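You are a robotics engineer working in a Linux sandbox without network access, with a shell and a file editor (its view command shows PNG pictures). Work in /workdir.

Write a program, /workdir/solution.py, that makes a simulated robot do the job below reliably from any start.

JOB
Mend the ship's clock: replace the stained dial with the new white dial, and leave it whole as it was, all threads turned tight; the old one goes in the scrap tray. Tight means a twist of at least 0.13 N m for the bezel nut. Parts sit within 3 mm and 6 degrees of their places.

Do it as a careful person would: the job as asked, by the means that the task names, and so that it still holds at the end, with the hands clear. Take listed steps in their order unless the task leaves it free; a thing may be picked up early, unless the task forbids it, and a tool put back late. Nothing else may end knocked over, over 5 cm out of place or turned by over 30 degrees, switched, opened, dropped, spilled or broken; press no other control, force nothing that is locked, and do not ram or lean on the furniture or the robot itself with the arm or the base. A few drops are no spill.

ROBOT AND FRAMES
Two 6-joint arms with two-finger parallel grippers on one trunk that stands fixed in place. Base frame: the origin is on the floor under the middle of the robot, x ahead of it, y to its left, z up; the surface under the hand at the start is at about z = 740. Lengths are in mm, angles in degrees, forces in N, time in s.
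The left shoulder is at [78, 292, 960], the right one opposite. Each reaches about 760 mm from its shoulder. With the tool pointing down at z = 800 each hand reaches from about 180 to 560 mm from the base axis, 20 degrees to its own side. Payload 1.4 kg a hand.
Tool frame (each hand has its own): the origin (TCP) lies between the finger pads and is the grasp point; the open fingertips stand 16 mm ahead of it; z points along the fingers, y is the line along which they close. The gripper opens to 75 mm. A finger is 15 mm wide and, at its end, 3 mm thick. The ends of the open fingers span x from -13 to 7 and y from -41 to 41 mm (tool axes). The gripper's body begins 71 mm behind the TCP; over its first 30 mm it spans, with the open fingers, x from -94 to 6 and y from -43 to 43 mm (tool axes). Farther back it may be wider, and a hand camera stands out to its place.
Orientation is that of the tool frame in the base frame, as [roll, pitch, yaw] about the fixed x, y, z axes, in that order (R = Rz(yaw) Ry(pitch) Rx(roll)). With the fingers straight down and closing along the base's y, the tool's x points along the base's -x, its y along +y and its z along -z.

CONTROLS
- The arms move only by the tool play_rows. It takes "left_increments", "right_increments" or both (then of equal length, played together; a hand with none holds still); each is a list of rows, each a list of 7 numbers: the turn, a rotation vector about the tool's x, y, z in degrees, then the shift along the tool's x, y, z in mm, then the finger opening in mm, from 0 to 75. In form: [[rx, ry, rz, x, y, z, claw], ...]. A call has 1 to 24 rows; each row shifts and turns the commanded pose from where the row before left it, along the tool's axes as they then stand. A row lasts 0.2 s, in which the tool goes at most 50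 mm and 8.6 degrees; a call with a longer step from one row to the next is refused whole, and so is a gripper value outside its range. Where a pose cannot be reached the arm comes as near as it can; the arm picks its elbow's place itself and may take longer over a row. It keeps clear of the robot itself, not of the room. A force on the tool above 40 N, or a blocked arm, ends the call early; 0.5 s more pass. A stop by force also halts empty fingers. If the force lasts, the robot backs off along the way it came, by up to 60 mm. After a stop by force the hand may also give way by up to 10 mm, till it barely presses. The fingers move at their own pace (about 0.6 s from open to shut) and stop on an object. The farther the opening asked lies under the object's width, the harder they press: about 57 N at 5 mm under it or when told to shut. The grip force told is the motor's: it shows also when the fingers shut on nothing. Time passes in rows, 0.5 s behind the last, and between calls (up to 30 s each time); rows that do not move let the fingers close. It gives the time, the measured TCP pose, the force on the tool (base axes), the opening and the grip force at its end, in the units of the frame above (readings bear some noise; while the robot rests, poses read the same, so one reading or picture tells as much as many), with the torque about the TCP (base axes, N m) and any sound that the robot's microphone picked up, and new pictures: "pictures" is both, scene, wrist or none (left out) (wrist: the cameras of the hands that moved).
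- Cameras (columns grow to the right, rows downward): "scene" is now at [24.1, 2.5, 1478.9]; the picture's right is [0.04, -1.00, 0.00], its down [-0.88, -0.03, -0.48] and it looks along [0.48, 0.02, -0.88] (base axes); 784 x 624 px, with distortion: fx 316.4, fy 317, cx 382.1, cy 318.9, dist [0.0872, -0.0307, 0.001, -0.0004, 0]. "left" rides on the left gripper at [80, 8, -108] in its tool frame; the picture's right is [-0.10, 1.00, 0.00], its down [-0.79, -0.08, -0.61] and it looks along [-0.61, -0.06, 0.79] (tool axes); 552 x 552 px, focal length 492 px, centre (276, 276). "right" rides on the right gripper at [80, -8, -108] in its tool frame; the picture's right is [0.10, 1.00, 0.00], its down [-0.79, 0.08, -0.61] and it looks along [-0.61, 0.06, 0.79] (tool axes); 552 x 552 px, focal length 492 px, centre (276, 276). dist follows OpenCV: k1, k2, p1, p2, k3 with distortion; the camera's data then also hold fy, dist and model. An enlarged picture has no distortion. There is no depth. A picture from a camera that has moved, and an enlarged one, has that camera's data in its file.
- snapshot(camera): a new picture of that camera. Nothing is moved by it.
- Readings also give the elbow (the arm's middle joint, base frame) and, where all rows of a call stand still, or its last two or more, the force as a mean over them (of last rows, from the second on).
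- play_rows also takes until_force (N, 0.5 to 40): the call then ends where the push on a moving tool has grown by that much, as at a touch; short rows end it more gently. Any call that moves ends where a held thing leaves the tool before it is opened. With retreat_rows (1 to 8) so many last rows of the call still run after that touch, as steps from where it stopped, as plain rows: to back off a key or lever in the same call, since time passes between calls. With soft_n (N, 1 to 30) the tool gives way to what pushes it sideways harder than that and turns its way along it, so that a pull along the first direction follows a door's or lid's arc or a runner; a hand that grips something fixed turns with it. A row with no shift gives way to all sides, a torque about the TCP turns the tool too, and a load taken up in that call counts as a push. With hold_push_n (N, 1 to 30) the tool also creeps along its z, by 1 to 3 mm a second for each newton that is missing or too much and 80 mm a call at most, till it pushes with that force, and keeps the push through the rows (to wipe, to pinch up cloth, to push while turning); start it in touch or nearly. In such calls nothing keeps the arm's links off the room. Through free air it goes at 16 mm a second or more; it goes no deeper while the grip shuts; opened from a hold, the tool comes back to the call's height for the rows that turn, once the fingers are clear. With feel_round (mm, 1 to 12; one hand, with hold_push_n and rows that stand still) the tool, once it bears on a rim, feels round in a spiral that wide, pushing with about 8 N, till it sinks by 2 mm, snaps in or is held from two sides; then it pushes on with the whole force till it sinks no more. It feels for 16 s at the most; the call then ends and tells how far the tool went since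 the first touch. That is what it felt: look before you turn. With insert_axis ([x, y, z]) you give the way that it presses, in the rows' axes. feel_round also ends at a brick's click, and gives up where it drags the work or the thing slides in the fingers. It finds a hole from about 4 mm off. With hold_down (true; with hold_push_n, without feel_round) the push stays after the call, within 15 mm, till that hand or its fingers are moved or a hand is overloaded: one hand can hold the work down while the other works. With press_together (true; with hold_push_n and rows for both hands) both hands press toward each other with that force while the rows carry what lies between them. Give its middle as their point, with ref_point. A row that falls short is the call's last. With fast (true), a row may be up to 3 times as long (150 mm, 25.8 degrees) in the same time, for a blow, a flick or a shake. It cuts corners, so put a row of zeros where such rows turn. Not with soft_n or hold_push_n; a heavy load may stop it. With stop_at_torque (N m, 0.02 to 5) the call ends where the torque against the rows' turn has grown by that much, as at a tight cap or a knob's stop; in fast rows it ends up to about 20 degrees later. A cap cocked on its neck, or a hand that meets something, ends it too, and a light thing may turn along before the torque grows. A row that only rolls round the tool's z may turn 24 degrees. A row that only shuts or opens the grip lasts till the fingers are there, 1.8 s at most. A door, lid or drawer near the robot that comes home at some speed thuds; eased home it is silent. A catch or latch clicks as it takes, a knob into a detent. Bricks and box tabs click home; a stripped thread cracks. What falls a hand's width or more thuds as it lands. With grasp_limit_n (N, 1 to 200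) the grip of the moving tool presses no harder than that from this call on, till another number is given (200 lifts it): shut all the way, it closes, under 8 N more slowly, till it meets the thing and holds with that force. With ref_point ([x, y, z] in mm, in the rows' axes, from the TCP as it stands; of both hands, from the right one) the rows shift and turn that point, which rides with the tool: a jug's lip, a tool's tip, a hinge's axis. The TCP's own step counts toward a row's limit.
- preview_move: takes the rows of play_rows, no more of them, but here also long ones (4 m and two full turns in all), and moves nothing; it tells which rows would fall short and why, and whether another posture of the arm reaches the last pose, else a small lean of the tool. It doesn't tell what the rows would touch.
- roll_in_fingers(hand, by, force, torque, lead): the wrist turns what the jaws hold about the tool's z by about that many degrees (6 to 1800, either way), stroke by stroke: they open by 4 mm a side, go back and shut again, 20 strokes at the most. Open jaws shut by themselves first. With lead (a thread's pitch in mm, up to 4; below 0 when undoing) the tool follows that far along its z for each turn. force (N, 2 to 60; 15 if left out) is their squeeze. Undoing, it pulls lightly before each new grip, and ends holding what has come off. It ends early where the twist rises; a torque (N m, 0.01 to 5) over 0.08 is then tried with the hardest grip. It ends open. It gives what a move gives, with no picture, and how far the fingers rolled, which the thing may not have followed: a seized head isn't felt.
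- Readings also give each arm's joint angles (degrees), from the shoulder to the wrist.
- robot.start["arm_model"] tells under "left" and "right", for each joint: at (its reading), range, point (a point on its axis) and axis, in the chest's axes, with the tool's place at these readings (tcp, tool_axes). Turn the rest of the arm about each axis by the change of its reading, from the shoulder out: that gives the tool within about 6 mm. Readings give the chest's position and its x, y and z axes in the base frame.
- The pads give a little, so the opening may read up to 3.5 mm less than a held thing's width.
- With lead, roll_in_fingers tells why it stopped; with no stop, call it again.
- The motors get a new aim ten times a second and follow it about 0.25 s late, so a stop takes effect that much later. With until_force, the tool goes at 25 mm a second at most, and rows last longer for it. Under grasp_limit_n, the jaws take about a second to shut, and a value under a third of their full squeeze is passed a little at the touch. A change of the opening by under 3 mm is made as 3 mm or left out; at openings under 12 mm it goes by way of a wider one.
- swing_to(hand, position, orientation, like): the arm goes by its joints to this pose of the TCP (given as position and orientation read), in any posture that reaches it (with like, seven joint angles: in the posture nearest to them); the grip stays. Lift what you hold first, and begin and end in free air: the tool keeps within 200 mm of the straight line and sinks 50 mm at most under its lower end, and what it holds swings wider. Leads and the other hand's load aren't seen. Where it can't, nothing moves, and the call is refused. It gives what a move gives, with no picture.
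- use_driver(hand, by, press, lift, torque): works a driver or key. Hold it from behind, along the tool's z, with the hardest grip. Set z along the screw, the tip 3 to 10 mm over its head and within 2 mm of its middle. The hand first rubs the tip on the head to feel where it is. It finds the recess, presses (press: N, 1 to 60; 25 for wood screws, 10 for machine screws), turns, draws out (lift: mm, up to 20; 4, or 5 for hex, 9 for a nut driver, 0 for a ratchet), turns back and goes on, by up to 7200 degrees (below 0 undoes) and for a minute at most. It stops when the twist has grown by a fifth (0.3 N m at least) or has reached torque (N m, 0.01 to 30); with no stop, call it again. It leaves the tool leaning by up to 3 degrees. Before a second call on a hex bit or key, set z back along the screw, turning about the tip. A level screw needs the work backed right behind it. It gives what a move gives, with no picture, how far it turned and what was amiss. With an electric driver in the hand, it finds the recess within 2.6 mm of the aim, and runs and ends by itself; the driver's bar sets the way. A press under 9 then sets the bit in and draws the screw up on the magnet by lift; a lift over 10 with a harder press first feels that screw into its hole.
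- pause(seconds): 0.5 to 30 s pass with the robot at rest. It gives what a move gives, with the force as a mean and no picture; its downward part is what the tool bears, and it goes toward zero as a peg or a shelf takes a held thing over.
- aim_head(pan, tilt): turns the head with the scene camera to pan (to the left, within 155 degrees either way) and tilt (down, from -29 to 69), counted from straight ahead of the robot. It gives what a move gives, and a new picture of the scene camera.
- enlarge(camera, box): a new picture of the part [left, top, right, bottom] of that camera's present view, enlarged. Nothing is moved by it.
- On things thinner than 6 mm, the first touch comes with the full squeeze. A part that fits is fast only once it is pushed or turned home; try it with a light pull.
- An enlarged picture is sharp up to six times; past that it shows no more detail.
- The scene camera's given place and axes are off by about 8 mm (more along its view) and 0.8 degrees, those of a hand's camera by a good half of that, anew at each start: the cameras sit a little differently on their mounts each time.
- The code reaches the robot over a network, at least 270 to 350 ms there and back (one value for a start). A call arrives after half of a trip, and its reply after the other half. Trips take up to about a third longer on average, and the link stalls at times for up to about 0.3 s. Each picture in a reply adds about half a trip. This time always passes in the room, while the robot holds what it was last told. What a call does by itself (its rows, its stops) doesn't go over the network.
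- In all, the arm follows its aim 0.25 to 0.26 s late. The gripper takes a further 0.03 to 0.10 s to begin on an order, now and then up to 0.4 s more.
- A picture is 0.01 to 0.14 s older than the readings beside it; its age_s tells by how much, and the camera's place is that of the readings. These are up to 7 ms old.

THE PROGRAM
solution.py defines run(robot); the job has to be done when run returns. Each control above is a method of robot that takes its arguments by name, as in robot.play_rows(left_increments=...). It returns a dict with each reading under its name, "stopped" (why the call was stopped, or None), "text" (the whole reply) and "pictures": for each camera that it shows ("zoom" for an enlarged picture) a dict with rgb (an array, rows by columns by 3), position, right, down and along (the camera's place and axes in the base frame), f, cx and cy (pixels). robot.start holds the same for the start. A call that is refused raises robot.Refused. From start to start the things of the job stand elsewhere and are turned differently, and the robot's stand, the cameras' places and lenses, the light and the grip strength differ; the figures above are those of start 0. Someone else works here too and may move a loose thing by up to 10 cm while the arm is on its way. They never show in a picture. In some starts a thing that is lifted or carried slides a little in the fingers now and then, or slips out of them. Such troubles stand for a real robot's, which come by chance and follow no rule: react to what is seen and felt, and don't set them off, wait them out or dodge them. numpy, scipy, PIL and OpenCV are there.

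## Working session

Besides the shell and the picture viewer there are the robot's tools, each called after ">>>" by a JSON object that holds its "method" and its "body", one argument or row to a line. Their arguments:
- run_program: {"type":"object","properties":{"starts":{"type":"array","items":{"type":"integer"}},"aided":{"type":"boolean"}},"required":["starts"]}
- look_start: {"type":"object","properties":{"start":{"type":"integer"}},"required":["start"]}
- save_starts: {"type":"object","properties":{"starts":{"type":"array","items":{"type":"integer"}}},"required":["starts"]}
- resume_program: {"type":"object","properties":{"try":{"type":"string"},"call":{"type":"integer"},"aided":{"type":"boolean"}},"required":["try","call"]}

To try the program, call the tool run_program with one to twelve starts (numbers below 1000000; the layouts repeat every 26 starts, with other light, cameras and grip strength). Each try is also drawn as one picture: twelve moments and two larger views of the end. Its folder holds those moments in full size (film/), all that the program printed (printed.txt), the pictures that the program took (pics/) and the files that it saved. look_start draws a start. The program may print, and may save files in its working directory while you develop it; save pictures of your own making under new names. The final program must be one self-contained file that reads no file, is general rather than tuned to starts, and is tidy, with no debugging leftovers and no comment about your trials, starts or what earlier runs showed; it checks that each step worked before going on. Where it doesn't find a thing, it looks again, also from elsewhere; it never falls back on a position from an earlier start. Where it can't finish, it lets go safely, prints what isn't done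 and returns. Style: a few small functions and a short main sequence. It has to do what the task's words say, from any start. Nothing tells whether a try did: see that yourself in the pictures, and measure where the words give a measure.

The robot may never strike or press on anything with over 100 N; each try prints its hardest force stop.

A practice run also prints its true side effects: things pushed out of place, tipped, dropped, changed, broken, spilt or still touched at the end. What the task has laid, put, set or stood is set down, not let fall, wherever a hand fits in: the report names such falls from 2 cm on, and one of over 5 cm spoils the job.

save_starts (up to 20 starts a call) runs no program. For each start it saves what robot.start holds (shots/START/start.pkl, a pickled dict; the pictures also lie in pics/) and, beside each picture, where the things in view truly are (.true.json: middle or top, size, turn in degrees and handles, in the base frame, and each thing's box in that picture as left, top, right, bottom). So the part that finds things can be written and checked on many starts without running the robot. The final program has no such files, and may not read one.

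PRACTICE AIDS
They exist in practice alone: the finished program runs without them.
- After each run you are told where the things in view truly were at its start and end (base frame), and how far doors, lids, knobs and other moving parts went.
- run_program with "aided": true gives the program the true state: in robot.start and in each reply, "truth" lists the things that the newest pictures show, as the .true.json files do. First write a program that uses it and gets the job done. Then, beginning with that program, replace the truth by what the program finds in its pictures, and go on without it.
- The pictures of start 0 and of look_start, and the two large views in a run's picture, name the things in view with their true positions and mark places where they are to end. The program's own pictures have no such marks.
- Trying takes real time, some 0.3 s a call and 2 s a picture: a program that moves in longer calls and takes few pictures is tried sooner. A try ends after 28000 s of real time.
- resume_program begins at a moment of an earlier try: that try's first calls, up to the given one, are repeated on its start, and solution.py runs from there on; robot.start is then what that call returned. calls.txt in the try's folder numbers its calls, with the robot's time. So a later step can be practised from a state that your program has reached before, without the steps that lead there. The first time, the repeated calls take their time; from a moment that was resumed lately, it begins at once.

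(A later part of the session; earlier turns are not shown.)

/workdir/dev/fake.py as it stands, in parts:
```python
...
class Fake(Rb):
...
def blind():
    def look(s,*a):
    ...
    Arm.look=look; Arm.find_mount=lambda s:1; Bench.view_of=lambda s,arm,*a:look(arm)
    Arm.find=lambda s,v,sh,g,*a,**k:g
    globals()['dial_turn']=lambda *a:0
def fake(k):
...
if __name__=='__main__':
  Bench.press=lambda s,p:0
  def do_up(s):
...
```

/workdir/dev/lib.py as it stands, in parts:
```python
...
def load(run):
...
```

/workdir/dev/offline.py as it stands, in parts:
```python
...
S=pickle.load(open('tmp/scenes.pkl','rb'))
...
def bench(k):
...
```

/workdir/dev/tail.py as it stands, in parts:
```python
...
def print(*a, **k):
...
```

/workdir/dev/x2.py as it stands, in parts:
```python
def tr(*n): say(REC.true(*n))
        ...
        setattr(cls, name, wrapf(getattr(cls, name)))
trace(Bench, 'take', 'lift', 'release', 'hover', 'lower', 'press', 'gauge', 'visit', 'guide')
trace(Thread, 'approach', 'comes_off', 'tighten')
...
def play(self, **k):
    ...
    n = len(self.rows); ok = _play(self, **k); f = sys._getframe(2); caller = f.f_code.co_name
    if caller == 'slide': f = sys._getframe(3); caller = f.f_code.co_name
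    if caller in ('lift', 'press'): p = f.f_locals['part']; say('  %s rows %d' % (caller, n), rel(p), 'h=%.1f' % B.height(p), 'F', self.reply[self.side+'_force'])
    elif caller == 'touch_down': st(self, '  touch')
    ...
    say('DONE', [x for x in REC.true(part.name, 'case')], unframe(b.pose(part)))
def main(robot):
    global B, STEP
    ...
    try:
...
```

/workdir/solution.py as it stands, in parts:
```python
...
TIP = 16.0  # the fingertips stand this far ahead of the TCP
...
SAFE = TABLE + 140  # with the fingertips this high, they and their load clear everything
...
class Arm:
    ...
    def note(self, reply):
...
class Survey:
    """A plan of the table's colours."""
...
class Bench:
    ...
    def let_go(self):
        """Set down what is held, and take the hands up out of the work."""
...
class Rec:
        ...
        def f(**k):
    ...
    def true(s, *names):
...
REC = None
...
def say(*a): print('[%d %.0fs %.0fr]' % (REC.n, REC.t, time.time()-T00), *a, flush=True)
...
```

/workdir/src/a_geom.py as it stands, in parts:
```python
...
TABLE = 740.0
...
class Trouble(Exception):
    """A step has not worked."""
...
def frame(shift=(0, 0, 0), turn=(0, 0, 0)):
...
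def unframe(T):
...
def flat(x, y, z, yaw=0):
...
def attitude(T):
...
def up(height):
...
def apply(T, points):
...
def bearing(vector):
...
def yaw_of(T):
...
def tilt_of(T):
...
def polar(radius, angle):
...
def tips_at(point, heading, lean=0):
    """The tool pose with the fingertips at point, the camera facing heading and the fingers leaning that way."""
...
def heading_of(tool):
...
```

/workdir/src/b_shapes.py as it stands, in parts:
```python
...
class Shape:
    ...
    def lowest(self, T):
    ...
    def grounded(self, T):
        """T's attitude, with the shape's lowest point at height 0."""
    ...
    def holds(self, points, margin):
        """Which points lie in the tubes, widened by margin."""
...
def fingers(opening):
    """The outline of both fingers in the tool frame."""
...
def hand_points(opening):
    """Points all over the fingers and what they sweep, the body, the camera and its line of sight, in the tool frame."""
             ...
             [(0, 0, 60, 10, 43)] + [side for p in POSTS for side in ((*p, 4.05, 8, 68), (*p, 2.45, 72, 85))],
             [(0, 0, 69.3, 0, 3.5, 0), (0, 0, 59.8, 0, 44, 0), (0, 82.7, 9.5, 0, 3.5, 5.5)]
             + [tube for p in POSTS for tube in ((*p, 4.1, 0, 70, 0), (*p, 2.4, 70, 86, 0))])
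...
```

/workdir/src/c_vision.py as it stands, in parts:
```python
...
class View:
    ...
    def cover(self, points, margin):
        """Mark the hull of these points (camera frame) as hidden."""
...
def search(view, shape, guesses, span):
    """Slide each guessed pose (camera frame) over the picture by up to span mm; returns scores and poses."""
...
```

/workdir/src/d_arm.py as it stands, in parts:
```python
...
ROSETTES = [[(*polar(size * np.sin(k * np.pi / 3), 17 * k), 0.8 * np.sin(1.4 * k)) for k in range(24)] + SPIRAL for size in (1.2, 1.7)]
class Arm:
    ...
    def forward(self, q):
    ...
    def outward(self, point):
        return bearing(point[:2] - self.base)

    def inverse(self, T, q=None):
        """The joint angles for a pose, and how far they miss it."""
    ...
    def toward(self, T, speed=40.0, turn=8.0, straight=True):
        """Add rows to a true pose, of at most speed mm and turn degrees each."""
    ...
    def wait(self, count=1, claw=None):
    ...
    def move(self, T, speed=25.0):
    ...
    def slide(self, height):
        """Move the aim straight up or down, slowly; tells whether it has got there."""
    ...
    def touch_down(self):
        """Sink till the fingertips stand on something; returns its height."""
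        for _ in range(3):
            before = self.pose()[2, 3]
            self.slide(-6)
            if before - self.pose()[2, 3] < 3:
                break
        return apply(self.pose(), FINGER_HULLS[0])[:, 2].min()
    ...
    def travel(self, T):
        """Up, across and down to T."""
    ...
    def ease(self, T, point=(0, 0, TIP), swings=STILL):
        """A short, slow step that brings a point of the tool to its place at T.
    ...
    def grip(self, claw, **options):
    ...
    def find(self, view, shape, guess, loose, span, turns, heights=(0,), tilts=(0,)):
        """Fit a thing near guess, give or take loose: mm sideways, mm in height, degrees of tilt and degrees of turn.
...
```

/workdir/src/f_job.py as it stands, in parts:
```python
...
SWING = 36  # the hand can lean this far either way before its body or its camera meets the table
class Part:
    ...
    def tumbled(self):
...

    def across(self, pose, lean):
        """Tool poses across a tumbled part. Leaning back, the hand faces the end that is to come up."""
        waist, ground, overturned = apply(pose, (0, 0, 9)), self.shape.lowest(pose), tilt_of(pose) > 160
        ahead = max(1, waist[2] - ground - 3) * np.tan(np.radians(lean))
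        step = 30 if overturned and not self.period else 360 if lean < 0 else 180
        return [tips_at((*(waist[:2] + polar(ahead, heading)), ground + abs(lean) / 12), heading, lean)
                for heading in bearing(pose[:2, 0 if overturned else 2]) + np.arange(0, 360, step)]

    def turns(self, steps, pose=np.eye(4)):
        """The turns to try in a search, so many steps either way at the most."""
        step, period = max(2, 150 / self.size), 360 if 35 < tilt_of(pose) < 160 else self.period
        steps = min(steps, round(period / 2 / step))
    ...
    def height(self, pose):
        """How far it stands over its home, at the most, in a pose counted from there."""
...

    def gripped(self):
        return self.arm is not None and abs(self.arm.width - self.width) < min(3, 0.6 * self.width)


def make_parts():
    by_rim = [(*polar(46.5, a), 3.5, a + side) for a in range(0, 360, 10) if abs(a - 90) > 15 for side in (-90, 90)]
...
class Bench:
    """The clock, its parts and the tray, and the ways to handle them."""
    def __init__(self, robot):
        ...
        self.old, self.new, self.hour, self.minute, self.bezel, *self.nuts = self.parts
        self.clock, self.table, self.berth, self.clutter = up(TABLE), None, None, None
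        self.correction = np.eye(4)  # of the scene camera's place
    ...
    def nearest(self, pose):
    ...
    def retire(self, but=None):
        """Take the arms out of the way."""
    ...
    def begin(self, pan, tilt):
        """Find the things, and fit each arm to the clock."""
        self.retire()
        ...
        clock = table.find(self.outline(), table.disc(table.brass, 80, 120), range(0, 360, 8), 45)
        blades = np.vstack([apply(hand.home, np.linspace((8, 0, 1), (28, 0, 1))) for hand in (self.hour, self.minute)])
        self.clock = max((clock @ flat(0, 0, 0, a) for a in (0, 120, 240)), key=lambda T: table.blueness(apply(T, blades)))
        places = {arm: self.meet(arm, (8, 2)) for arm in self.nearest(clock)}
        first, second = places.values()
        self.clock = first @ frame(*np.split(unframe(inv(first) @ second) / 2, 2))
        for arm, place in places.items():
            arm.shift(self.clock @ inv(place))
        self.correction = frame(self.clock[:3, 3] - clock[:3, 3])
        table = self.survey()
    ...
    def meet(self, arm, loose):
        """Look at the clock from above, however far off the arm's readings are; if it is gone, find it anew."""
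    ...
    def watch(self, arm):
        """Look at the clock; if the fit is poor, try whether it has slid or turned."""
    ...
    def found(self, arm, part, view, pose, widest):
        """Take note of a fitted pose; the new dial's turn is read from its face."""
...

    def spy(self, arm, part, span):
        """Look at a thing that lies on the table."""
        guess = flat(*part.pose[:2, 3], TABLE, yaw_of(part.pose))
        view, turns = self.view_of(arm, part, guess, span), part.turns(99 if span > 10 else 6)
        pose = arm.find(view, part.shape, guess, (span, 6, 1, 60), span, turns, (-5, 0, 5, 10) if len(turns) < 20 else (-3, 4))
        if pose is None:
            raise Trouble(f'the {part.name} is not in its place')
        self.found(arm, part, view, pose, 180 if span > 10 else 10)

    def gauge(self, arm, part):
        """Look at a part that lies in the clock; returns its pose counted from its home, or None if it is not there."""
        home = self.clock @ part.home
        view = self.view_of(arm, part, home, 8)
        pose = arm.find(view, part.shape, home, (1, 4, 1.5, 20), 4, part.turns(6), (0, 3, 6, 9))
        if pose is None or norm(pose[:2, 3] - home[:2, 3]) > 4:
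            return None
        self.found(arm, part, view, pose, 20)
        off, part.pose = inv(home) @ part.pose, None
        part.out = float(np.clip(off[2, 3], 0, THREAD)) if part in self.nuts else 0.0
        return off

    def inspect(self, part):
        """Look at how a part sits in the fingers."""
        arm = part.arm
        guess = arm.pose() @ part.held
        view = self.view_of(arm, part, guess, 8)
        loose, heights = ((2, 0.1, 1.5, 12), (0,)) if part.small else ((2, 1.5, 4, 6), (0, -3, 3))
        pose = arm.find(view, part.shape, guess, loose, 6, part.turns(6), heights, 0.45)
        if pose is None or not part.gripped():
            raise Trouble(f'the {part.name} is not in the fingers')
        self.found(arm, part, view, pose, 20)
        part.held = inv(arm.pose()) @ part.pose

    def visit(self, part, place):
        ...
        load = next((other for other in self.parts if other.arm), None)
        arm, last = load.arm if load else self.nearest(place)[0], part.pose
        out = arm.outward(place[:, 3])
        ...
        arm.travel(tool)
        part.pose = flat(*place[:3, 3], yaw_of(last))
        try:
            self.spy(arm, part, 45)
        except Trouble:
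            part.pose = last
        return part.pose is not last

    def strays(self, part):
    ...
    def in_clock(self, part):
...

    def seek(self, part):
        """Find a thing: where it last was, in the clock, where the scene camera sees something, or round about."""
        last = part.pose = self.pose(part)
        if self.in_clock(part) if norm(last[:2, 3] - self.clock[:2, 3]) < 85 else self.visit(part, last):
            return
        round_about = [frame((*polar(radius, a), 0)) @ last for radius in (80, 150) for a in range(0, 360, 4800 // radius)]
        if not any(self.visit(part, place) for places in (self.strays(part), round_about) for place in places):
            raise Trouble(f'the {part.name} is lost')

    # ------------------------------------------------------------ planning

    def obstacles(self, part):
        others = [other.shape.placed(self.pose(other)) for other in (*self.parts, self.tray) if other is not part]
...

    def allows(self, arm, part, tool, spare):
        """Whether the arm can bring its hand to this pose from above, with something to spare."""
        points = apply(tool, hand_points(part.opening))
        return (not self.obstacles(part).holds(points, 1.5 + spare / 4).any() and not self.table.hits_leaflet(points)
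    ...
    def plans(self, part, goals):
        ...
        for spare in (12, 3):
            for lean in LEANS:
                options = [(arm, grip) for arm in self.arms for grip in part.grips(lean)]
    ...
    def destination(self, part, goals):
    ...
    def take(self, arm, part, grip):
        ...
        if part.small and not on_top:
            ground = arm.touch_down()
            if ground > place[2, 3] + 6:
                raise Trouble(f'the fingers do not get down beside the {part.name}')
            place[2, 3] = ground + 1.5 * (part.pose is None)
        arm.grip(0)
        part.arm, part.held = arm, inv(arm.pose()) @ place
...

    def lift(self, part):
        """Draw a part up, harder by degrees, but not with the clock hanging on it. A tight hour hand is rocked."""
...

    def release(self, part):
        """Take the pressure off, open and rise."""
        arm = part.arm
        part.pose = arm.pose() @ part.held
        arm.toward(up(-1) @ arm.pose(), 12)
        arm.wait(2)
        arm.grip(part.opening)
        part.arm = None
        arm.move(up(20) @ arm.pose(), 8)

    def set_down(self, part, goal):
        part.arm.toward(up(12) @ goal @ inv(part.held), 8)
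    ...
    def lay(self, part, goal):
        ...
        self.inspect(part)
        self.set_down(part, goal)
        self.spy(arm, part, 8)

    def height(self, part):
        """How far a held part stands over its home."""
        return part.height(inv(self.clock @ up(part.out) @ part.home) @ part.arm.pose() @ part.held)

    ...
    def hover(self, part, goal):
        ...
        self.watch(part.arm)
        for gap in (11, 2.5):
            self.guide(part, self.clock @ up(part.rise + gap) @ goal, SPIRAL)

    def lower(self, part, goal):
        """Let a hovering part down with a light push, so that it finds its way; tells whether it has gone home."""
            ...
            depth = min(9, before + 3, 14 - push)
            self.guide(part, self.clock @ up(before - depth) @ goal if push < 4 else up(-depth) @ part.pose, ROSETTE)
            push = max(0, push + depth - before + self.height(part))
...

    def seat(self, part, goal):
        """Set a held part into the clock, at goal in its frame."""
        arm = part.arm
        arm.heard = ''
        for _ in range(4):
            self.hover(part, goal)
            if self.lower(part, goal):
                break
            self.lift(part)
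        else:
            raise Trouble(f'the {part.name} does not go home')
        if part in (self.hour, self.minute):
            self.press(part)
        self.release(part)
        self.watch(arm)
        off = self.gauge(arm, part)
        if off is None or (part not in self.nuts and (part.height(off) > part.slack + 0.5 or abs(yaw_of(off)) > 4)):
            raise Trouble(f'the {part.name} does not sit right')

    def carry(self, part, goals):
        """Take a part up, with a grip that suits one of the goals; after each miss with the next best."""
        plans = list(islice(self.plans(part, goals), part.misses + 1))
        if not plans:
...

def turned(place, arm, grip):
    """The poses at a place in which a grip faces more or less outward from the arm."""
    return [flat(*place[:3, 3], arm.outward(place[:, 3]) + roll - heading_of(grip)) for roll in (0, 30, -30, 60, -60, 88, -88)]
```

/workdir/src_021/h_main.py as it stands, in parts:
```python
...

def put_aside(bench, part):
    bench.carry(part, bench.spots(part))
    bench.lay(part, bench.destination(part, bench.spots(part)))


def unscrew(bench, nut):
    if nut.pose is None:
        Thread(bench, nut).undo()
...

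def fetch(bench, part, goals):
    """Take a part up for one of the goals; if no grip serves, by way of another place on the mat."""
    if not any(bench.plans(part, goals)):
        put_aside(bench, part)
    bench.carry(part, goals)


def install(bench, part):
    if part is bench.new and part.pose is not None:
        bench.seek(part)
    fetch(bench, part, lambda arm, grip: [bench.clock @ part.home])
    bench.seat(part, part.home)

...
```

```bash
cd /workdir && cat > dev/sub.py <<'EOF'
def sub(f,a,b,n=1):
    s=open('/workdir/src/'+f).read(); assert s.count(a)>=1,(f,a); assert n!=1 or s.count(a)==1,(f,a,s.count(a)); open('/workdir/src/'+f,'w').write(s.replace(a,b))
def redef(f,name,new):
    """replace a whole def (method or function)"""
    import re
    s=open('/workdir/src/'+f).read(); m=list(re.finditer(r'^( *)def %s\('%name,s,re.M)); assert len(m)==1,(name,len(m)); m=m[0]
    e=re.compile(r'\n\n+(?= {0,%d}\S)'%len(m.group(1))).search(s,m.end()); end=e.start()+1 if e else len(s.rstrip('\n'))+1
    open('/workdir/src/'+f,'w').write(s[:m.start()]+new.lstrip('\n')+s[end:])
EOF
python - <<'EOF'
exec(open('dev/sub.py').read())
F='f_job.py'
sub(F,'''        places = {arm: self.meet(arm, (8, 2)) for arm in self.nearest(clock)}
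        first, second = places.values()
        self.clock = first @ frame(*np.split(unframe(inv(first) @ second) / 2, 2))
        for arm, place in places.items():
            arm.shift(self.clock @ inv(place))
''','''        looks = [(arm, self.meet(arm, (8, 2)), arm.pose()) for arm in self.nearest(clock)]
        self.clock = self.clock @ frame(*np.split(unframe(inv(self.clock) @ looks[0][1]) / 2, 2))
        for arm, place, tool in looks:
            arm.offset = arm.offset + arm.inverse(self.clock @ inv(place) @ tool)[0] - arm.inverse(tool)[0]
''')
sub(F,'"""Find the things, and fit each arm to the clock."""','"""Find the things, and fit both arms to one place of the clock."""')
redef(F,'view_of','''
    def view_of(self, arm, part, guess, span, others=()):
        """A picture of what lies near guess, in which other nuts, and these other parts, are covered."""
        view = arm.look(apply(guess, part.shape.middle), 2.2 * (part.size + span))
        for other in (*self.nuts, *others):
            rim = apply(inv(arm.pose() @ arm.mount) @ self.pose(other), other.shape.edges[:, :3])
            if other is not part and rim[:, 2].min() > 50:
                view.cover(rim, 8)
        return view
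''')
redef(F,'spy','''
    def spy(self, arm, part, span):
        """Look at a loose thing that lies as it did."""
        guess = flat(*part.pose[:2, 3], 0, yaw_of(part.pose)) @ (up(TABLE) if part.rest is None else part.rest)
        view, turns = self.view_of(arm, part, guess, span), part.turns(99 if span > 10 else 6, guess)
        loose = span, 6, 1 if part.rest is None else 3, 60
        quality, pose = arm.find(view, part.shape, guess, loose, span, turns, (-5, 0, 5, 10) if len(turns) < 20 else (-3, 4))
        if quality < 0.55:
            raise Trouble(f'the {part.name} is not in its place')
        self.found(arm, part, view, pose, 180 if span > 10 else 10)

    def landings(self, part, place):
        """The heights and attitudes in which a small part may have come to rest near a place; the usual one first."""
        tops = [self.pose(self.bezel) @ up(23.5)] + [self.clock @ up(45)] * (self.bezel.pose is not None)
        floors = [TABLE] + [top[2, 3] for top in tops if norm((top - place)[:2, 3]) < 110]
        return [up(floor) @ rest for floor in floors for rest in part.rests]

    def spot(self, arm, part, place):
        """Look for a thing that may lie anyhow near a place; tells whether it is there."""
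        place = flat(*place[:2, 3], 0, yaw_of(part.pose))
        view = self.view_of(arm, part, place @ up(TABLE + 20), 55, (self.hour, self.minute) * part.small)
        rests = self.landings(part, place) or [up(TABLE)]
        fits = [arm.find(view, part.shape, place @ rest, (45, 6, 3 if k else 1, 60), 45, part.turns(99, rest),
                         (0,) if part.small else (-5, 0, 5, 10)) for k, rest in enumerate(rests)]
        best = np.argmax([quality for quality, _ in fits])
        (quality, pose), rest = fits[best], rests[best] if best else None
        if quality < 0.55:
            return False
        self.found(arm, part, view, pose, 180)
        part.rest = rest
        return True
''')
sub(F,'''        pose = arm.find(view, part.shape, home, (1, 4, 1.5, 20), 4, part.turns(6), (0, 3, 6, 9))
        if pose is None or norm''','''        quality, pose = arm.find(view, part.shape, home, (1, 4, 1.5, 20), 4, part.turns(6), (0, 3, 6, 9))
        if quality < 0.55 or norm''')
sub(F,'off, part.pose = inv(home) @ part.pose, None','off, part.pose, part.rest = inv(home) @ part.pose, None, None')
sub(F,'''        pose = arm.find(view, part.shape, guess, loose, 6, part.turns(6), heights, 0.45)
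        if pose is None or not part.gripped():''','''        quality, pose = arm.find(view, part.shape, guess, loose, 6, part.turns(6), heights)
        if quality < 0.55:
            slid = arm.find(view, part.shape, guess, (4, 3, 8, 12), 10, part.turns(2), (-8, -4, 0, 4), range(-12, 13, 6))
            quality, pose = slid if slid[0] > quality + 0.1 else (quality, pose)
        if quality < 0.45 or not part.gripped():''')
sub(F,'"""Look at how a part sits in the fingers."""','"""Look at how a part sits in the fingers; if the fit is poor, try whether it has slid or tilted."""')
sub(F,"arm, last = load.arm if load else self.nearest(place)[0], part.pose","arm = load.arm if load else self.nearest(place)[0]")
sub(F,'''        part.pose = flat(*place[:3, 3], yaw_of(last))
        try:
            self.spy(arm, part, 45)
        except Trouble:
            part.pose = last
        return part.pose is not last
''','''        return self.spot(arm, part, place)
''')
redef(F,'seek','''
    def seek(self, part):
        """Find a thing: at its home, where it last was, on the clock, where the scene camera sees something, or round about."""
        last = part.pose = self.pose(part)
        off = norm((last - self.clock)[:2, 3])
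        if off < 85 and self.in_clock(part):
            return
        close = [last] + [self.clock] * bool(off < 130)
        round_about = [frame((*polar(radius, a), 0)) @ last for radius in (80, 150) for a in range(0, 360, 4800 // radius)]
        if not any(self.visit(part, place) for places in (close, self.strays(part), round_about) for place in places):
            raise Trouble(f'the {part.name} is lost')
''')
sub(F,'for lean in LEANS:','for lean in (-SWING, 0, 16) if part.tumbled() else (0, 8, 16, 24, 32):')
redef(F,'spots','''
    def spots(self, part, swing=0):
        """Goals on the free mat near the clock; a tumbled part comes up by swing degrees. The bezel's berth is kept free."""
        taken = [(self.clock, 82)] + [(other.pose, min(other.size, 80)) for other in self.loose(part)]
        if self.berth and self.bezel.pose is None and part is not self.bezel:
            taken.append((self.berth[2], 90))
        start = self.pose(part)
        things = self.table.things & ~near(start, part.size + 20 if part.pose is not None else 0)
        room = margin_of((PLAN[..., 0] > 170) & ~sum((near(*circle) for circle in taken), things))[::4, ::4] - part.size
        fits = (room > min(6, 68 - part.size)) & (margin_of(self.table.area)[::4, ::4] > 25)
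        places, lack = PLAN[::4, ::4][fits], np.maximum(0, (60 if part.tumbled() else 30) - room[fits])
        costs = 12 * lack + sum(share * norm(places[:, :2] - T[:2, 3], axis=1) for share, T in ((0.6, self.clock), (0.4, start)))

        def goals(arm, grip):
            lie, reach, tried = np.eye(4), norm(places[:, :2] - arm.base, axis=1), []
            if part.tumbled():
                lie = part.shape.grounded(part.pose @ grip @ frame(turn=(0, -swing, 0)) @ inv(grip))
                if swing and tilt_of(part.pose @ grip) > 190 - SWING:
                    return
            for place in places[np.argsort(costs + 5 * np.maximum(0, abs(reach - 360) - 80))]:
                if len(tried) < 8 and all(norm(place - other) > 35 for other in tried):
                    tried.append(place)
                    yield from (goal for goal in turned(flat(*place) @ lie, arm, grip) if self.suits(arm, part, goal))
        return goals

    def suits(self, arm, part, goal):
        """Whether a part is clear of all else at a goal and, if tumbled, can be taken from there to be turned up."""
        edges = apply(goal, part.shape.edges[:, :3])
        return (edges[:, 0].min() > 175 and not self.obstacles(part).holds(edges, 8).any()
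                and (tilt_of(goal) < 35 or any(self.allows(arm, part, tool, 8) for tool in part.across(goal, -SWING))))
''')
sub(F,'''            ground = arm.touch_down()
            if ground > place[2, 3] + 6:
                raise Trouble(f'the fingers do not get down beside the {part.name}')
            place[2, 3] = ground + 1.5 * (part.pose is None)
''','''            error = arm.touch_down() - part.shape.lowest(place)
            if error > 6:
                raise Trouble(f'the fingers do not get down beside the {part.name}')
            place[2, 3] += error + 1.5 * (part.pose is None)
''')
redef(F,'release','''
    def release(self, part):
        """Take the pressure off, open and rise."""
        arm = part.arm
        part.pose = arm.pose() @ part.held
        arm.toward(up(-2) @ arm.pose(), 6)
        arm.wait(2)
        arm.grip(part.opening)
        part.arm = None
        arm.move(up(20) @ arm.pose(), 8)
''')
sub(F,'''        self.set_down(part, goal)
        self.spy(arm, part, 8)
''','''        self.set_down(part, goal)
        if part.tumbled():
            return self.seek(part)
        part.rest = None
        self.spy(arm, part, 8)
''')
sub(F,'for gap in (11, 2.5):','for gap in (11, 5, 2.5):')
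sub(F,'def lower(self, part, goal):','def lower(self, part, goal, swings):')
sub(F,'else up(-depth) @ part.pose, ROSETTE)','else up(-depth) @ part.pose, swings)')
redef(F,'press','''
    def press(self, arm):
        """Push harder and harder, till something snaps; then ease off."""
        for _ in range(15):
            if 'snap' in arm.heard or not arm.slide(-10):
                break
        arm.move(up(-6) @ arm.pose(), 6)
''')
redef(F,'seat','''
    def seat(self, part, goal):
        """Set a held part into the clock, at goal in its frame."""
        arm, snaps = part.arm, part in (self.hour, self.minute)
        for swings in 2 * ROSETTES:
            arm.heard = ''
            self.hover(part, goal)
            if self.lower(part, goal, swings):
                break
            self.lift(part)
        else:
            raise Trouble(f'the {part.name} does not go home')
        if snaps:
            self.press(arm)
        self.release(part)
        self.watch(arm)
        off = self.gauge(arm, part)
        if off is None or (part not in self.nuts and (part.height(off) > part.slack + 0.5 or abs(yaw_of(off)) > 4)):
            raise Trouble(f'the {part.name} does not sit right')
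        if snaps and 'snap' not in arm.heard.split('pop')[-1]:
            raise Trouble(f'the {part.name} has not snapped on')
''')
redef(F,'turned','''
def turned(place, arm, grip):
    """A pose turned about the upright so that a grip faces outward from the arm, and then more and more across."""
    outward = arm.outward(place[:, 3]) - heading_of(place @ grip)
    return [flat(*place[:3, 3], outward + roll) @ attitude(place) for roll in (0, 30, -30, 60, -60, 88, -88)]
''')
H='h_main.py'
sub(H,'''def unscrew(bench, nut):''','''def set_right(bench, part):
    """Bring a part that has fallen to stand on the mat. A tumbled one is taken leaning back and set down leaning forward."""
    for _ in range(6):
        if part.rest is None:
            return
        goals = bench.spots(part, min(2 * SWING, tilt_of(part.rest)))
        if part.tumbled() and any(bench.plans(part, goals)):
            bench.carry(part, goals)
            bench.lay(part, bench.destination(part, goals))
        else:
            put_aside(bench, part)
    raise Trouble(f'the {part.name} does not stand upright')


def unscrew(bench, nut):''')
sub(H,'''                bench.seek(part)
            return step''','''                bench.seek(part)
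                set_right(bench, part)
            return step''')
EOF
grep -n "LEANS\|ROSETTE" src/*.py dev/x2.py dev/fake.py; cat dev/offline.py | head -30
```

```text
src/d_arm.py:14:ROSETTES = [[(*polar(size * np.sin(k * np.pi / 3), 17 * k), 0.8 * np.sin(1.4 * k)) for k in range(24)] + SPIRAL for size in (1.2, 1.7)]
src/f_job.py:438:        for swings in 2 * ROSETTES:
exec(open('dev/lib.py').read())
import time
S=pickle.load(open('tmp/scenes.pkl','rb'))
class Rb:
    def __init__(s,k): s.k=k; s.start=pickle.load(open(f'shots/{k}/start.pkl','rb'))
    def aim_head(s,**k): pass
    def enlarge(s,**k):
        p=pic(S[s.k][0]); K=np.array([[p['f'],0,p['cx']-.5],[0,p['fy'],p['cy']-.5],[0,0,1]]); l,t,r,b=k['box']; z=784/(r-l)
        K2=np.array([[p['f']*z,0,(p['cx']-l)*z-.5],[0,p['f']*z,(p['cy']-t)*z-.5],[0,0,1]])
        m=cv2.initUndistortRectifyMap(K,np.array(p['dist']),None,K2,(784,int((b-t)*z)),cv2.CV_32FC1)
        return dict(pictures=dict(zoom=dict(p,rgb=cv2.remap(p['rgb'],*m,cv2.INTER_CUBIC),f=K2[0,0],cx=K2[0,2]+.5,cy=K2[1,2]+.5)))
Bench.retire=lambda s,but=None:None; Bench.meet=lambda s,*a:None
def bench(k):
    b=Bench(Rb(k)); b.begin(0,55); return b
if __name__=='__main__':
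  ims=[]
  for k in sorted(S):
    t0=time.time(); b=bench(k); T={x['name']:x for x in S[k][2] if 'centre' in x}; c=np.mean([x['centre'] for x in S[k][2] if x['name']=='bezel nut'],0)
    print(k,'clock',b.clock[:2,3]-c[:2],'%.1f'%wrap(yaw_of(b.clock)-T['clock case']['yaw']),'dial',b.new.pose[:2,3]-T['white dial']['centre'][:2],'tray',b.tray.pose[:2,3]-T['scrap tray']['centre'][:2],'%.1f'%((yaw_of(b.tray.pose)-T['scrap tray']['yaw']+45)%90-45),'%.1fs'%(time.time()-t0))
    t=b.table; im=np.dstack([t.leaflets*150+t.white*100,t.mat*120+t.brass*250+t.white*100,t.red*255+t.brass*200+t.things*50]).astype(np.uint8)[::-1,::-1]; ims.append(cv2.resize(im,None,fx=.66,fy=.66,interpolation=cv2.INTER_AREA))
  while len(ims)%5: ims.append(ims[0]*0)
  cv2.imwrite('tmp/a.png',np.vstack([np.hstack(ims[i:i+5]) for i in range(0,len(ims),5)]))
```

```bash
cd /workdir && python - <<'EOF'
exec(open('dev/sub.py').read())
sub('f_job.py','''        place = flat(*place[:2, 3], 0, yaw_of(part.pose))
        view = self.view_of(arm, part, place @ up(TABLE + 20), 55, (self.hour, self.minute) * part.small)
''','''        place = flat(*place[:2, 3], 0, yaw_of(part.pose))
        view = self.view_of(arm, part, place @ up(TABLE + 20), 55, self.hands * (part in self.hands))
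''')
sub('f_job.py','''        self.clock, self.table, self.berth''','''        self.hands = [self.hour, self.minute]
        self.clock, self.table, self.berth''')
sub('f_job.py','''        arm, snaps = part.arm, part in (self.hour, self.minute)
''','''        arm = part.arm
''')
sub('f_job.py','        if snaps:','        if part in self.hands:')
sub('f_job.py','if snaps and','if part in self.hands and')
sub('h_main.py','for hand in (self.hour, self.minute)','x',0) if 0 else None
sub('f_job.py','for hand in (self.hour, self.minute)])','for hand in self.hands])')
EOF
sed -i 's/Arm.find=lambda s,v,sh,g,\*a,\*\*k:g/Arm.find=lambda s,v,sh,g,*a,**k:(1,g)/' dev/fake.py
sed -i 's/Bench.retire=lambda s,but=None:None; Bench.meet=lambda s,\*a:None/Bench.retire=lambda s,but=None:None; Bench.meet=lambda s,*a:s.clock/' dev/offline.py
sed -i "s/  Bench.press=lambda s,p:0/  Bench.press=lambda s,arm:setattr(arm,'heard','snap')/" dev/fake.py
cat > dev/fake2.py <<'EOF'
__name__='x'
exec(open('dev/fake.py').read())
rng=np.random.default_rng(1)
def settle(b,part):
    T=part.pose; z=T[2,:3]   # world up in the part frame
    if part.period==0:
        t=tilt_of(T); k=0 if t<37 else 1 if t<60 else 2 if t<118 else 3
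        yaw=bearing(T[:2,2])+90 if k in(1,2) else yaw_of(T)
    else:
        k=int(np.argmax([r[2,:3]@z for r in part.rests])); yaw=yaw_of(T)
        if T[2,0]>.8: k=rng.choice([2,3]); yaw=bearing(T[:2,2])+(90 if k==2 else -90)
    floor=TABLE if norm((T-b.clock)[:2,3])>80 else TABLE+67.5
    part.rest=None if k==0 and floor==TABLE else up(floor)@part.rests[k]
    part.pose=flat(*T[:2,3],floor,yaw)@part.rests[k]; print('->%d'%k,end=' ')
Bench.seek=settle
_take=Bench.take
def take(s,arm,part,grip):
    T=s.pose(part)@grip; print('%s%.0f'%(arm.side[0],180-tilt_of(T)),end=' '); _take(s,arm,part,grip)
Bench.take=take
for k in [int(a) for a in sys.argv[1:]]:
    r,b=fake(k)
    for part,kk,where in [(b.nuts[0],kk,w) for kk in (1,2,3) for w in (0,1)]+[(b.minute,kk,1) for kk in (1,2,3)]+[(b.hour,kk,2) for kk in (1,2,3)]:
        t0=time.time(); n0=r.n; r.cur=part
        if part is b.minute and b.bezel.pose is None: b.bezel.pose=b.berth[2]
        xy=b.clock[:2,3]+polar(rng.uniform(95,150) if where==1 else rng.uniform(15,32),rng.uniform(100,260) if where==1 else rng.uniform(0,360))
        part.rest=up(TABLE+(67.5,0,45.5)[where])@part.rests[kk]; part.pose=flat(*xy,0,rng.uniform(0,360))@part.rest
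        print(k,part.name,kk,where,xy.round(),end=': ')
        try: set_right(b,part)
        except Trouble as e: print('TROUBLE',e,end=''); part.arm=None
        print(' calls',r.n-n0,'cpu %.0f'%(time.time()-t0))
EOF
python dev/fake2.py 0 1 6 2>&1 | tail -50
```

```text
0 bezel nut 1 0 [397.  72.]: l0 ->1 l36 ->0  calls 20 cpu 1
0 bezel nut 1 1 [247. 153.]: l36 ->0  calls 12 cpu 0
0 bezel nut 2 0 [350.  95.]: TROUBLE no grip serves for the bezel nut calls 0 cpu 0
0 bezel nut 2 1 [301.  16.]: TROUBLE no grip serves for the bezel nut calls 0 cpu 0
0 bezel nut 3 0 [379.  59.]: l0 ->3 r36 ->2 r36 ->0  calls 31 cpu 2
0 bezel nut 3 1 [312. 181.]: l36 ->2 l36 ->0  calls 22 cpu 2
0 minute hand 1 1 [291. 144.]: r16 ->1 r36 ->2 r36 ->0  calls 33 cpu 1
0 minute hand 2 1 [347. -40.]: l0 ->2 l36 ->0  calls 22 cpu 1
0 minute hand 3 1 [240.  64.]: TROUBLE no grip serves for the minute hand calls 0 cpu 0
0 hour hand 1 2 [392.  76.]: l0 ->1 l36 ->2 l36 ->0  calls 31 cpu 1
0 hour hand 2 2 [362.  67.]: l0 ->2 l36 ->0  calls 22 cpu 1
0 hour hand 3 2 [396.  66.]: l0 ->3 l36 ->0  calls 22 cpu 1
1 bezel nut 1 0 [458.  73.]: l0 ->1 l36 ->0  calls 20 cpu 1
1 bezel nut 1 1 [410. -42.]: r36 ->0  calls 11 cpu 0
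1 bezel nut 2 0 [492.  51.]: l36 ->0  calls 12 cpu 0
1 bezel nut 2 1 [388. -13.]: l0 ->2 l36 ->0  calls 20 cpu 1
1 bezel nut 3 0 [470.  41.]: l0 ->3 l36 ->2 l36 ->0  calls 30 cpu 2
1 bezel nut 3 1 [412. -12.]: r36 ->2 r36 ->0  calls 21 cpu 1
1 minute hand 1 1 [427. -16.]: r0 ->1 r36 ->3 r36 ->0  calls 32 cpu 1
1 minute hand 2 1 [384. 138.]: TROUBLE no grip serves for the minute hand calls 0 cpu 0
1 minute hand 3 1 [375.  -8.]: r0 ->3 r36 ->0  calls 20 cpu 1
1 hour hand 1 2 [486.  86.]: l36 ->3 l36 ->0  calls 21 cpu 1
1 hour hand 2 2 [510.  61.]: TROUBLE no grip serves for the hour hand calls 0 cpu 0
1 hour hand 3 2 [500.  53.]: TROUBLE no grip serves for the hour hand calls 0 cpu 0
6 bezel nut 1 0 [292. 105.]: l0 ->1 l36 ->0  calls 21 cpu 1
6 bezel nut 1 1 [178. -14.]: TROUBLE no grip serves for the bezel nut calls 0 cpu 0
6 bezel nut 2 0 [268. 127.]: l0 ->2 l36 ->0  calls 22 cpu 1
6 bezel nut 2 1 [203.  16.]: TROUBLE no grip serves for the bezel nut calls 0 cpu 0
6 bezel nut 3 0 [282. 126.]: l0 ->3 r36 ->2 r36 ->0  calls 31 cpu 2
6 bezel nut 3 1 [171.  44.]: TROUBLE no grip serves for the bezel nut calls 0 cpu 1
6 minute hand 1 1 [245. 216.]: l36 ->3 l36 ->0  calls 21 cpu 1
6 minute hand 2 1 [173.  64.]: TROUBLE no grip serves for the minute hand calls 0 cpu 0
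6 minute hand 3 1 [145.  45.]: TROUBLE no grip serves for the minute hand calls 0 cpu 0
6 hour hand 1 2 [247.  79.]: TROUBLE no grip serves for the hour hand calls 0 cpu 0
6 hour hand 2 2 [247.  95.]: l0 ->2 l36 ->0  calls 20 cpu 1
6 hour hand 3 2 [269. 133.]: TROUBLE no grip serves for the hour hand calls 0 cpu 0
```

```bash
cd /workdir && python - <<'EOF'
s=open('dev/fake2.py').read()
s=s.replace("part.arm=None\n","""part.arm=None; why(b,part)\n""").replace("for k in [int","""def why(b,part):
    for lean in (-36,0,16):
        for tool in part.across(part.pose,lean):
            pts=apply(tool,hand_points(part.opening)); hit=b.obstacles(part).holds(pts,2.25)
            print('\\n     ',lean,'head %.0f'%heading_of(tool),'hits',hit.sum(),(pts[hit][0]-b.clock[:3,3]).round() if hit.any() else '',[round(min(a.room(tool),a.room(up(30)@tool))) for a in b.arms],end='')
for k in [int""")
open('dev/fake2.py','w').write(s)
EOF
python dev/fake2.py 0 1 2>&1 | grep -A6 TROUBLE | cut -c1-120
```

```text
0 bezel nut 2 0 [350.  95.]: TROUBLE no grip serves for the bezel nut
      -36 head -252 hits 18 [-45.  26.  68.] [-11, -75]
      0 head -252 hits 7 [-46.  24.  72.] [-19, -4]
      0 head -72 hits 8 [-44.  26.  68.] [34, -4]
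      16 head -252 hits 3 [-45.  26.  70.] [-26, 27]
      16 head -72 hits 3 [-45.  25.  72.] [51, -10] calls 0 cpu 0
0 bezel nut 2 1 [301.  16.]: TROUBLE no grip serves for the bezel nut
      -36 head -256 hits 179 [-58. -21.  10.] [-26, -5]
      0 head -256 hits 111 [-58. -20.  25.] [-31, 39]
      0 head -76 hits 11 [-47. -40.  45.] [44, -7]
      16 head -256 hits 45 [-55. -27.  38.] [-36, 56]
      16 head -76 hits 32 [-52. -33.  33.] [59, -14] calls 0 cpu 0
0 bezel nut 3 0 [379.  59.]: l0 ->3 r36 ->2 r36 ->0  calls 31 cpu 2
--
0 minute hand 3 1 [240.  64.]: TROUBLE no grip serves for the minute hand
      -36 head -170 hits 0  [-64, -64]
      0 head -170 hits 0  [-34, -34]
      0 head 10 hits 10 [-76.  14.  80.] [-22, -22]
      16 head -170 hits 0  [-8, -9]
      16 head 10 hits 0  [-47, -47] calls 0 cpu 0
0 hour hand 1 2 [392.  76.]: l0 ->1 l36 ->2 l36 ->0  calls 31 cpu 1
--
1 minute hand 2 1 [384. 138.]: TROUBLE no grip serves for the minute hand
      -36 head -87 hits 51 [-73.  25.  10.] [10, -17]
      0 head -87 hits 40 [-119.   68.   25.] [46, -19]
      0 head -267 hits 51 [-112.   73.    5.] [4, -35]
      16 head -87 hits 38 [-116.   72.   14.] [58, -24]
      16 head -267 hits 24 [-113.   72.    9.] [-4, 13] calls 0 cpu 0
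1 minute hand 3 1 [375.  -8.]: r0 ->3 r36 ->0  calls 20 cpu 1
--
1 hour hand 2 2 [510.  61.]: TROUBLE no grip serves for the hour hand
      -36 head -36 hits 35 [43. -3. 46.] [-133, -103]
      0 head -36 hits 17 [46. -5. 45.] [-32, -58]
      0 head -216 hits 20 [48. -7. 45.] [-54, -37]
      16 head -36 hits 29 [ 24. -18.  45.] [26, -41]
      16 head -216 hits 32 [47. -6. 45.] [-19, -53] calls 0 cpu 0
1 hour hand 3 2 [500.  53.]: TROUBLE no grip serves for the hour hand
      -36 head -118 hits 35 [ 23. -37.  46.] [-12, -36]
      0 head -118 hits 5 [ 20. -38.  50.] [13, -36]
      0 head 62 hits 1 [ 25. -36.  50.] [15, -62]
      16 head -118 hits 13 [  7. -12.  45.] [14, -47]
      16 head 62 hits 12 [ 22. -33.  45.] [12, -7] calls 0 cpu 0
```

```bash
cd /workdir && python - <<'EOF'
exec(open('dev/sub.py').read())
F='f_job.py'
redef(F,'across','''
    def across(self, pose, lean):
        """Tool poses across a tumbled part. Leaning back, the hand faces the end that is to come up."""
        ground, overturned = self.shape.lowest(pose), tilt_of(pose) > 160
        offsets = [a + b for a in range(0, 360, 180 if overturned else 90) for b in (0, 15, -15)] if lean >= 0 else [0]
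        for offset in range(0, 360, 30) if overturned and not self.period else offsets:
            heading = bearing(pose[:2, 0 if overturned else 2]) + offset
            waist = apply(pose, (0, 0, 5.5 + 3.5 * abs(np.cos(np.radians(offset)))))
            ahead = max(1, waist[2] - ground - 3) * np.tan(np.radians(lean))
            yield tips_at((*(waist[:2] + polar(ahead, heading)), ground + abs(lean) / 12), heading, lean)
''')
redef(F,'gripped','''
    def gripped(self):
        play = 8 if self.tumbled() else min(3, 0.6 * self.width)
        return self.arm is not None and abs(self.arm.width - self.width) < play
''')
sub(F,'''        quality, pose = arm.find(view, part.shape, guess, loose, 6, part.turns(6), heights)''','''        quality, pose = arm.find(view, part.shape, guess, loose, 6, part.turns(6, guess), heights)''')
sub(F,'''    def allows(self, arm, part, tool, spare):
        """Whether the arm can bring its hand to this pose from above, with something to spare."""
        points = apply(tool, hand_points(part.opening))''','''    def allows(self, arm, part, tool, spare, shut=False):
        """Whether the arm can bring its hand to this pose from above, with something to spare."""
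        points = apply(tool, hand_points(0 if shut else part.opening))''')
sub(F,'''    def lift(self, part):''','''    def drag(self, part):
        """Put the shut fingers on a small part that lies too close to a wall, and draw it into the open."""
        hub = min((self.clock, self.pose(self.bezel)), key=lambda T: norm((part.pose - T)[:2, 3]))
        off = (part.pose - hub)[:2, 3]
        shift = flat(*polar(26 - norm(off) if norm(off) < 60 else 30, bearing(off)), 0)
        top = (*apply(part.pose, (0, 0, 6))[:2], apply(part.pose, part.shape.edges[:, :3])[:, 2].max())
        for lean, roll, arm in product((0, 16, 32), (0, 35, -35, 70, -70, 105, -105), self.nearest(part.pose)):
            tool = tips_at(top, arm.outward(top) + roll, lean)
            if all(self.allows(arm, part, T, 3, shut=True) for T in (tool, shift @ tool)):
                break
        else:
            raise Trouble(f'the {part.name} is out of reach')
        grip, arm.claw = inv(part.pose) @ tool, 0
        self.retire(arm)
        arm.travel(up(25) @ tool)
        self.spy(arm, part, 10)
        for height in (10, 3):
            arm.ease(up(height) @ part.pose @ grip)
        arm.touch_down()
        arm.move(up(-6) @ shift @ arm.pose(), 3)
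        arm.move(up(25) @ arm.pose(), 8)
        part.pose = shift @ part.pose
        self.seek(part)

    def lift(self, part):''')
sub('b_shapes.py','(0, 0, 59.8, 0, 44, 0), ','(0, 0, 59.8, 0, 44, 0), (0, 0, 2.9, 44, 55, 0), ')
H='h_main.py'
redef(H,'put_aside','''
def put_aside(bench, part):
    if part.small and part.pose is not None and not any(bench.plans(part, bench.spots(part))):
        return bench.drag(part)
    bench.carry(part, bench.spots(part))
    bench.lay(part, bench.destination(part, bench.spots(part)))
''')
sub(H,'''    if not any(bench.plans(part, goals)):
        put_aside(bench, part)
    bench.carry''','''    for _ in range(3):
        if not any(bench.plans(part, goals)):
            put_aside(bench, part)
            set_right(bench, part)
    bench.carry''')
sub('d_arm.py',"return bearing(point[:2] - self.base)","return bearing(point[:2] - self.base)")
EOF
sed -i 's/Bench.seek=settle/Bench.seek=settle; _drag=Bench.drag; Bench.drag=lambda s,p:(print("drag",end=" "),_drag(s,p))/; s/^rng=/rng=/' dev/fake2.py; sed -i 's/part.arm=None; why(b,part)/part.arm=None/' dev/fake2.py; python dev/fake2.py 0 1 6 2>&1 | cut -c1-150
```

```text
0 bezel nut 1 0 [397.  72.]: l0 ->1 l36 ->0  calls 20 cpu 1
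0 bezel nut 1 1 [247. 153.]: l36 ->0  calls 12 cpu 0
0 bezel nut 2 0 [350.  95.]: l0 ->2 l36 ->0  calls 22 cpu 1
0 bezel nut 2 1 [301.  16.]: drag ->2 l0 ->2 l36 ->0  calls 27 cpu 2
0 bezel nut 3 0 [379.  59.]: l0 ->3 r36 ->2 r36 ->0  calls 31 cpu 3
0 bezel nut 3 1 [312. 181.]: l36 ->2 l36 ->0  calls 22 cpu 2
0 minute hand 1 1 [291. 144.]: l0 ->1 l36 ->2 l36 ->0  calls 33 cpu 2
0 minute hand 2 1 [347. -40.]: r0 ->2 r36 ->0  calls 22 cpu 1
0 minute hand 3 1 [240.  64.]: l0 ->3 l36 ->0  calls 22 cpu 2
0 hour hand 1 2 [392.  76.]: l0 ->1 r36 ->2 r36 ->0  calls 33 cpu 3
0 hour hand 2 2 [362.  67.]: l0 ->2 l36 ->0  calls 23 cpu 2
0 hour hand 3 2 [396.  66.]: l0 ->3 l36 ->0  calls 21 cpu 2
1 bezel nut 1 0 [458.  73.]: l0 ->1 l36 ->0  calls 20 cpu 1
1 bezel nut 1 1 [410. -42.]: r36 ->0  calls 11 cpu 0
1 bezel nut 2 0 [492.  51.]: l36 ->0  calls 12 cpu 1
1 bezel nut 2 1 [388. -13.]: l0 ->2 l36 ->0  calls 20 cpu 1
1 bezel nut 3 0 [470.  41.]: l0 ->3 l36 ->2 l36 ->0  calls 30 cpu 2
1 bezel nut 3 1 [412. -12.]: r36 ->2 r36 ->0  calls 21 cpu 1
1 minute hand 1 1 [427. -16.]: r0 ->1 r36 ->3 r36 ->0  calls 30 cpu 1
1 minute hand 2 1 [384. 138.]: drag TROUBLE the minute hand is out of reach calls 0 cpu 1
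1 minute hand 3 1 [375.  -8.]: l0 ->3 l36 ->0  calls 22 cpu 2
1 hour hand 1 2 [486.  86.]: l0 ->1 l36 ->3 l36 ->0  calls 31 cpu 1
1 hour hand 2 2 [510.  61.]: drag ->2 l16 ->2 l36 ->0  calls 26 cpu 3
1 hour hand 3 2 [500.  53.]: l0 ->3 l36 ->0  calls 24 cpu 2
6 bezel nut 1 0 [292. 105.]: l0 ->1 l36 ->0  calls 22 cpu 2
6 bezel nut 1 1 [178. -14.]: drag TROUBLE the bezel nut is out of reach calls 0 cpu 1
6 bezel nut 2 0 [268. 127.]: l0 ->2 l36 ->0  calls 20 cpu 1
6 bezel nut 2 1 [203.  16.]: drag TROUBLE the bezel nut is out of reach calls 0 cpu 1
6 bezel nut 3 0 [282. 126.]: l0 ->3 r36 ->2 r36 ->0  calls 31 cpu 2
6 bezel nut 3 1 [171.  44.]: drag TROUBLE the bezel nut is out of reach calls 0 cpu 1
6 minute hand 1 1 [245. 216.]: l36 ->3 l36 ->0  calls 21 cpu 1
6 minute hand 2 1 [173.  64.]: drag TROUBLE the minute hand is out of reach calls 0 cpu 1
6 minute hand 3 1 [145.  45.]: drag TROUBLE the minute hand is out of reach calls 0 cpu 1
6 hour hand 1 2 [247.  79.]: drag ->1 l0 ->1 l36 ->2 l36 ->0  calls 35 cpu 2
6 hour hand 2 2 [247.  95.]: r0 ->2 r36 ->0  calls 22 cpu 1
6 hour hand 3 2 [269. 133.]: drag ->3 l0 ->3 l36 ->0  calls 28 cpu 2
```

```bash
cd /workdir && python - <<'EOF'
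exec(open('dev/sub.py').read())
redef('h_main.py','fetch','''
def fetch(bench, part, goals):
    """Take a part up for one of the goals; if no grip serves, by way of another place on the mat."""
    for _ in range(3):
        if any(bench.plans(part, goals)):
            break
        put_aside(bench, part)
        set_right(bench, part)
    bench.carry(part, goals)
''')
s=open('dev/x2.py').read()
a=s.index('def main(robot):')
s=s[:a]+'''def setup(robot):
    global B, STEP
    if 'RESUME' in globals():
        run_, n = RESUME; now = robot.start; robot.start = pickle.load(open('/workdir/runs/%s/log.pkl' % run_, 'rb'))[0]
        b = B = Bench(robot); SS = pickle.load(open('/workdir/runs/%s/states.pkl' % run_, 'rb')); k = max(x for x in SS if x <= n); STEP, S = SS[k]
        for p, (p.pose, p.out) in zip((*b.parts, b.tray), S['parts']): pass
        vars(b).update(S['b']); b.berth = (0, 0, S['berth']) if S['berth'] is not None else None
        for a, d in zip(b.arms, S['arms']):
            vars(a).update(d)
            if k != n: a.note(now); a.aim = a.read
        b.table = Survey.__new__(Survey); vars(b.table).update(S['table'])
    else:
        b = B = Bench(robot); look_round(b); say('begun', unframe(b.clock), [a.offset for a in b.arms]); tr('case', 'white')
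    return b
def main(robot):
    b = setup(robot)
    try:
        for step, part in job(b)[STEP:]: attempt(b, step, part)
        say('ALL DONE'); builtins.print('ALL DONE')
    except Trouble as e: say('GAVE UP', e); builtins.print('GAVE UP', e); b.let_go()
    b.retire()
_seek = Bench.seek
def seek(b, part):
    try: _seek(b, part)
    finally:
        T = b.pose(part); say('SEEK', part.name, T[:3, 3], 'yaw %.0f tilt %.0f' % (yaw_of(T), tilt_of(T)), 'home' if part.pose is None else None if part.rest is None else '%.0f %.0f' % (part.rest[2, 3] - TABLE, tilt_of(part.rest)), REC.true(part.name))
Bench.seek = seek
'''
s=s.replace("'visit', 'guide')","'visit', 'guide', 'drag')")
s=s.replace("if caller in ('lift', 'press'): p = f.f_locals['part'];","if caller in ('lift', 'press'): p = next(p for p in B.parts if p.arm is self);")
s=s.replace("    if caller == 'slide': f = sys._getframe(3); caller = f.f_code.co_name\n","")
open('dev/x2.py','w').write(s)
EOF
cat > dev/x3.py <<'EOF'
def recover(b, part):
    for count in range(4):
        try:
            b.let_go(); b.seek(part); set_right(b, part); say('RECOVERED', REC.true(part.name)); return True
        except (Trouble, b.robot.Refused) as e: print('recover:', e)
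    say('NOT RECOVERED'); return False
def drop(b, part, rng, radius, lean):
    """let a held part fall while the hand moves"""
    arm = part.arm; c = b.clock[:2, 3]; way = rng.uniform(0, 360)
    xy = c + polar(radius, bearing(arm.base - c) + rng.uniform(-70, 70) + (180 if radius < 40 and rng.random() < .5 else 0))
    head = arm.outward(xy); off = apply(tips_at((0, 0, 0), head, lean) @ part.held, (0, 0, 0))[:2]
    arm.travel(tips_at((*(xy - off - polar(25, way)), SAFE), head, lean))
    arm.toward(tips_at((*(xy - off - polar(12, way)), SAFE), head, lean), 12); arm.claw = part.opening
    arm.toward(tips_at((*(xy - off + polar(25, way)), SAFE), head, lean), 12); arm.wait(4); arm.play()
    part.pose, part.arm = arm.pose() @ part.held, None
    say('DROPPED', part.name, xy, lean)
    return recover(b, part)
EOF
cat > dev/x4.py <<'EOF'
RESUME = ('021_start3', 37)
def main(robot):
    b = setup(robot); rng = np.random.default_rng(3); nut = b.nuts[0]
    nut.pose = b.arms[0].pose() @ up(TIP); b.arms[0].claw = 0
    ok = recover(b, nut)
    for radius, lean in ((130, 25), (20, 10), (130, -15)):
        if not ok: break
        b.carry(nut, b.spots(nut)); ok = drop(b, nut, rng, radius, lean)
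    b.retire()
EOF
./build.sh dev/x0.py dev/x2.py dev/x3.py dev/x4.py; python -m py_compile solution.py; sed -n 36,40p runs/021_start3/calls.txt; python dev/fake.py 0 6 2>&1 | tail -5
```

```text
36 120.3 s enlarge
37 122.9 s play_rows
38 127.2 s play_rows
39 127.7 s snapshot
40 128.3 s snapshot
== 0 bezel0 minul0 hourl0 stair0 whitl16 hourl0 minul0 bezel0 bezel0 bezel0 bezel0   calls 253 pics 174 sim 855 cpu 14
== 6 bezel0 minul0 hourr0 stair0 whitl0 hourr0 minul0 bezel0 bezel0 bezel0 bezel0   calls 283 pics 181 sim 898 cpu 17
```

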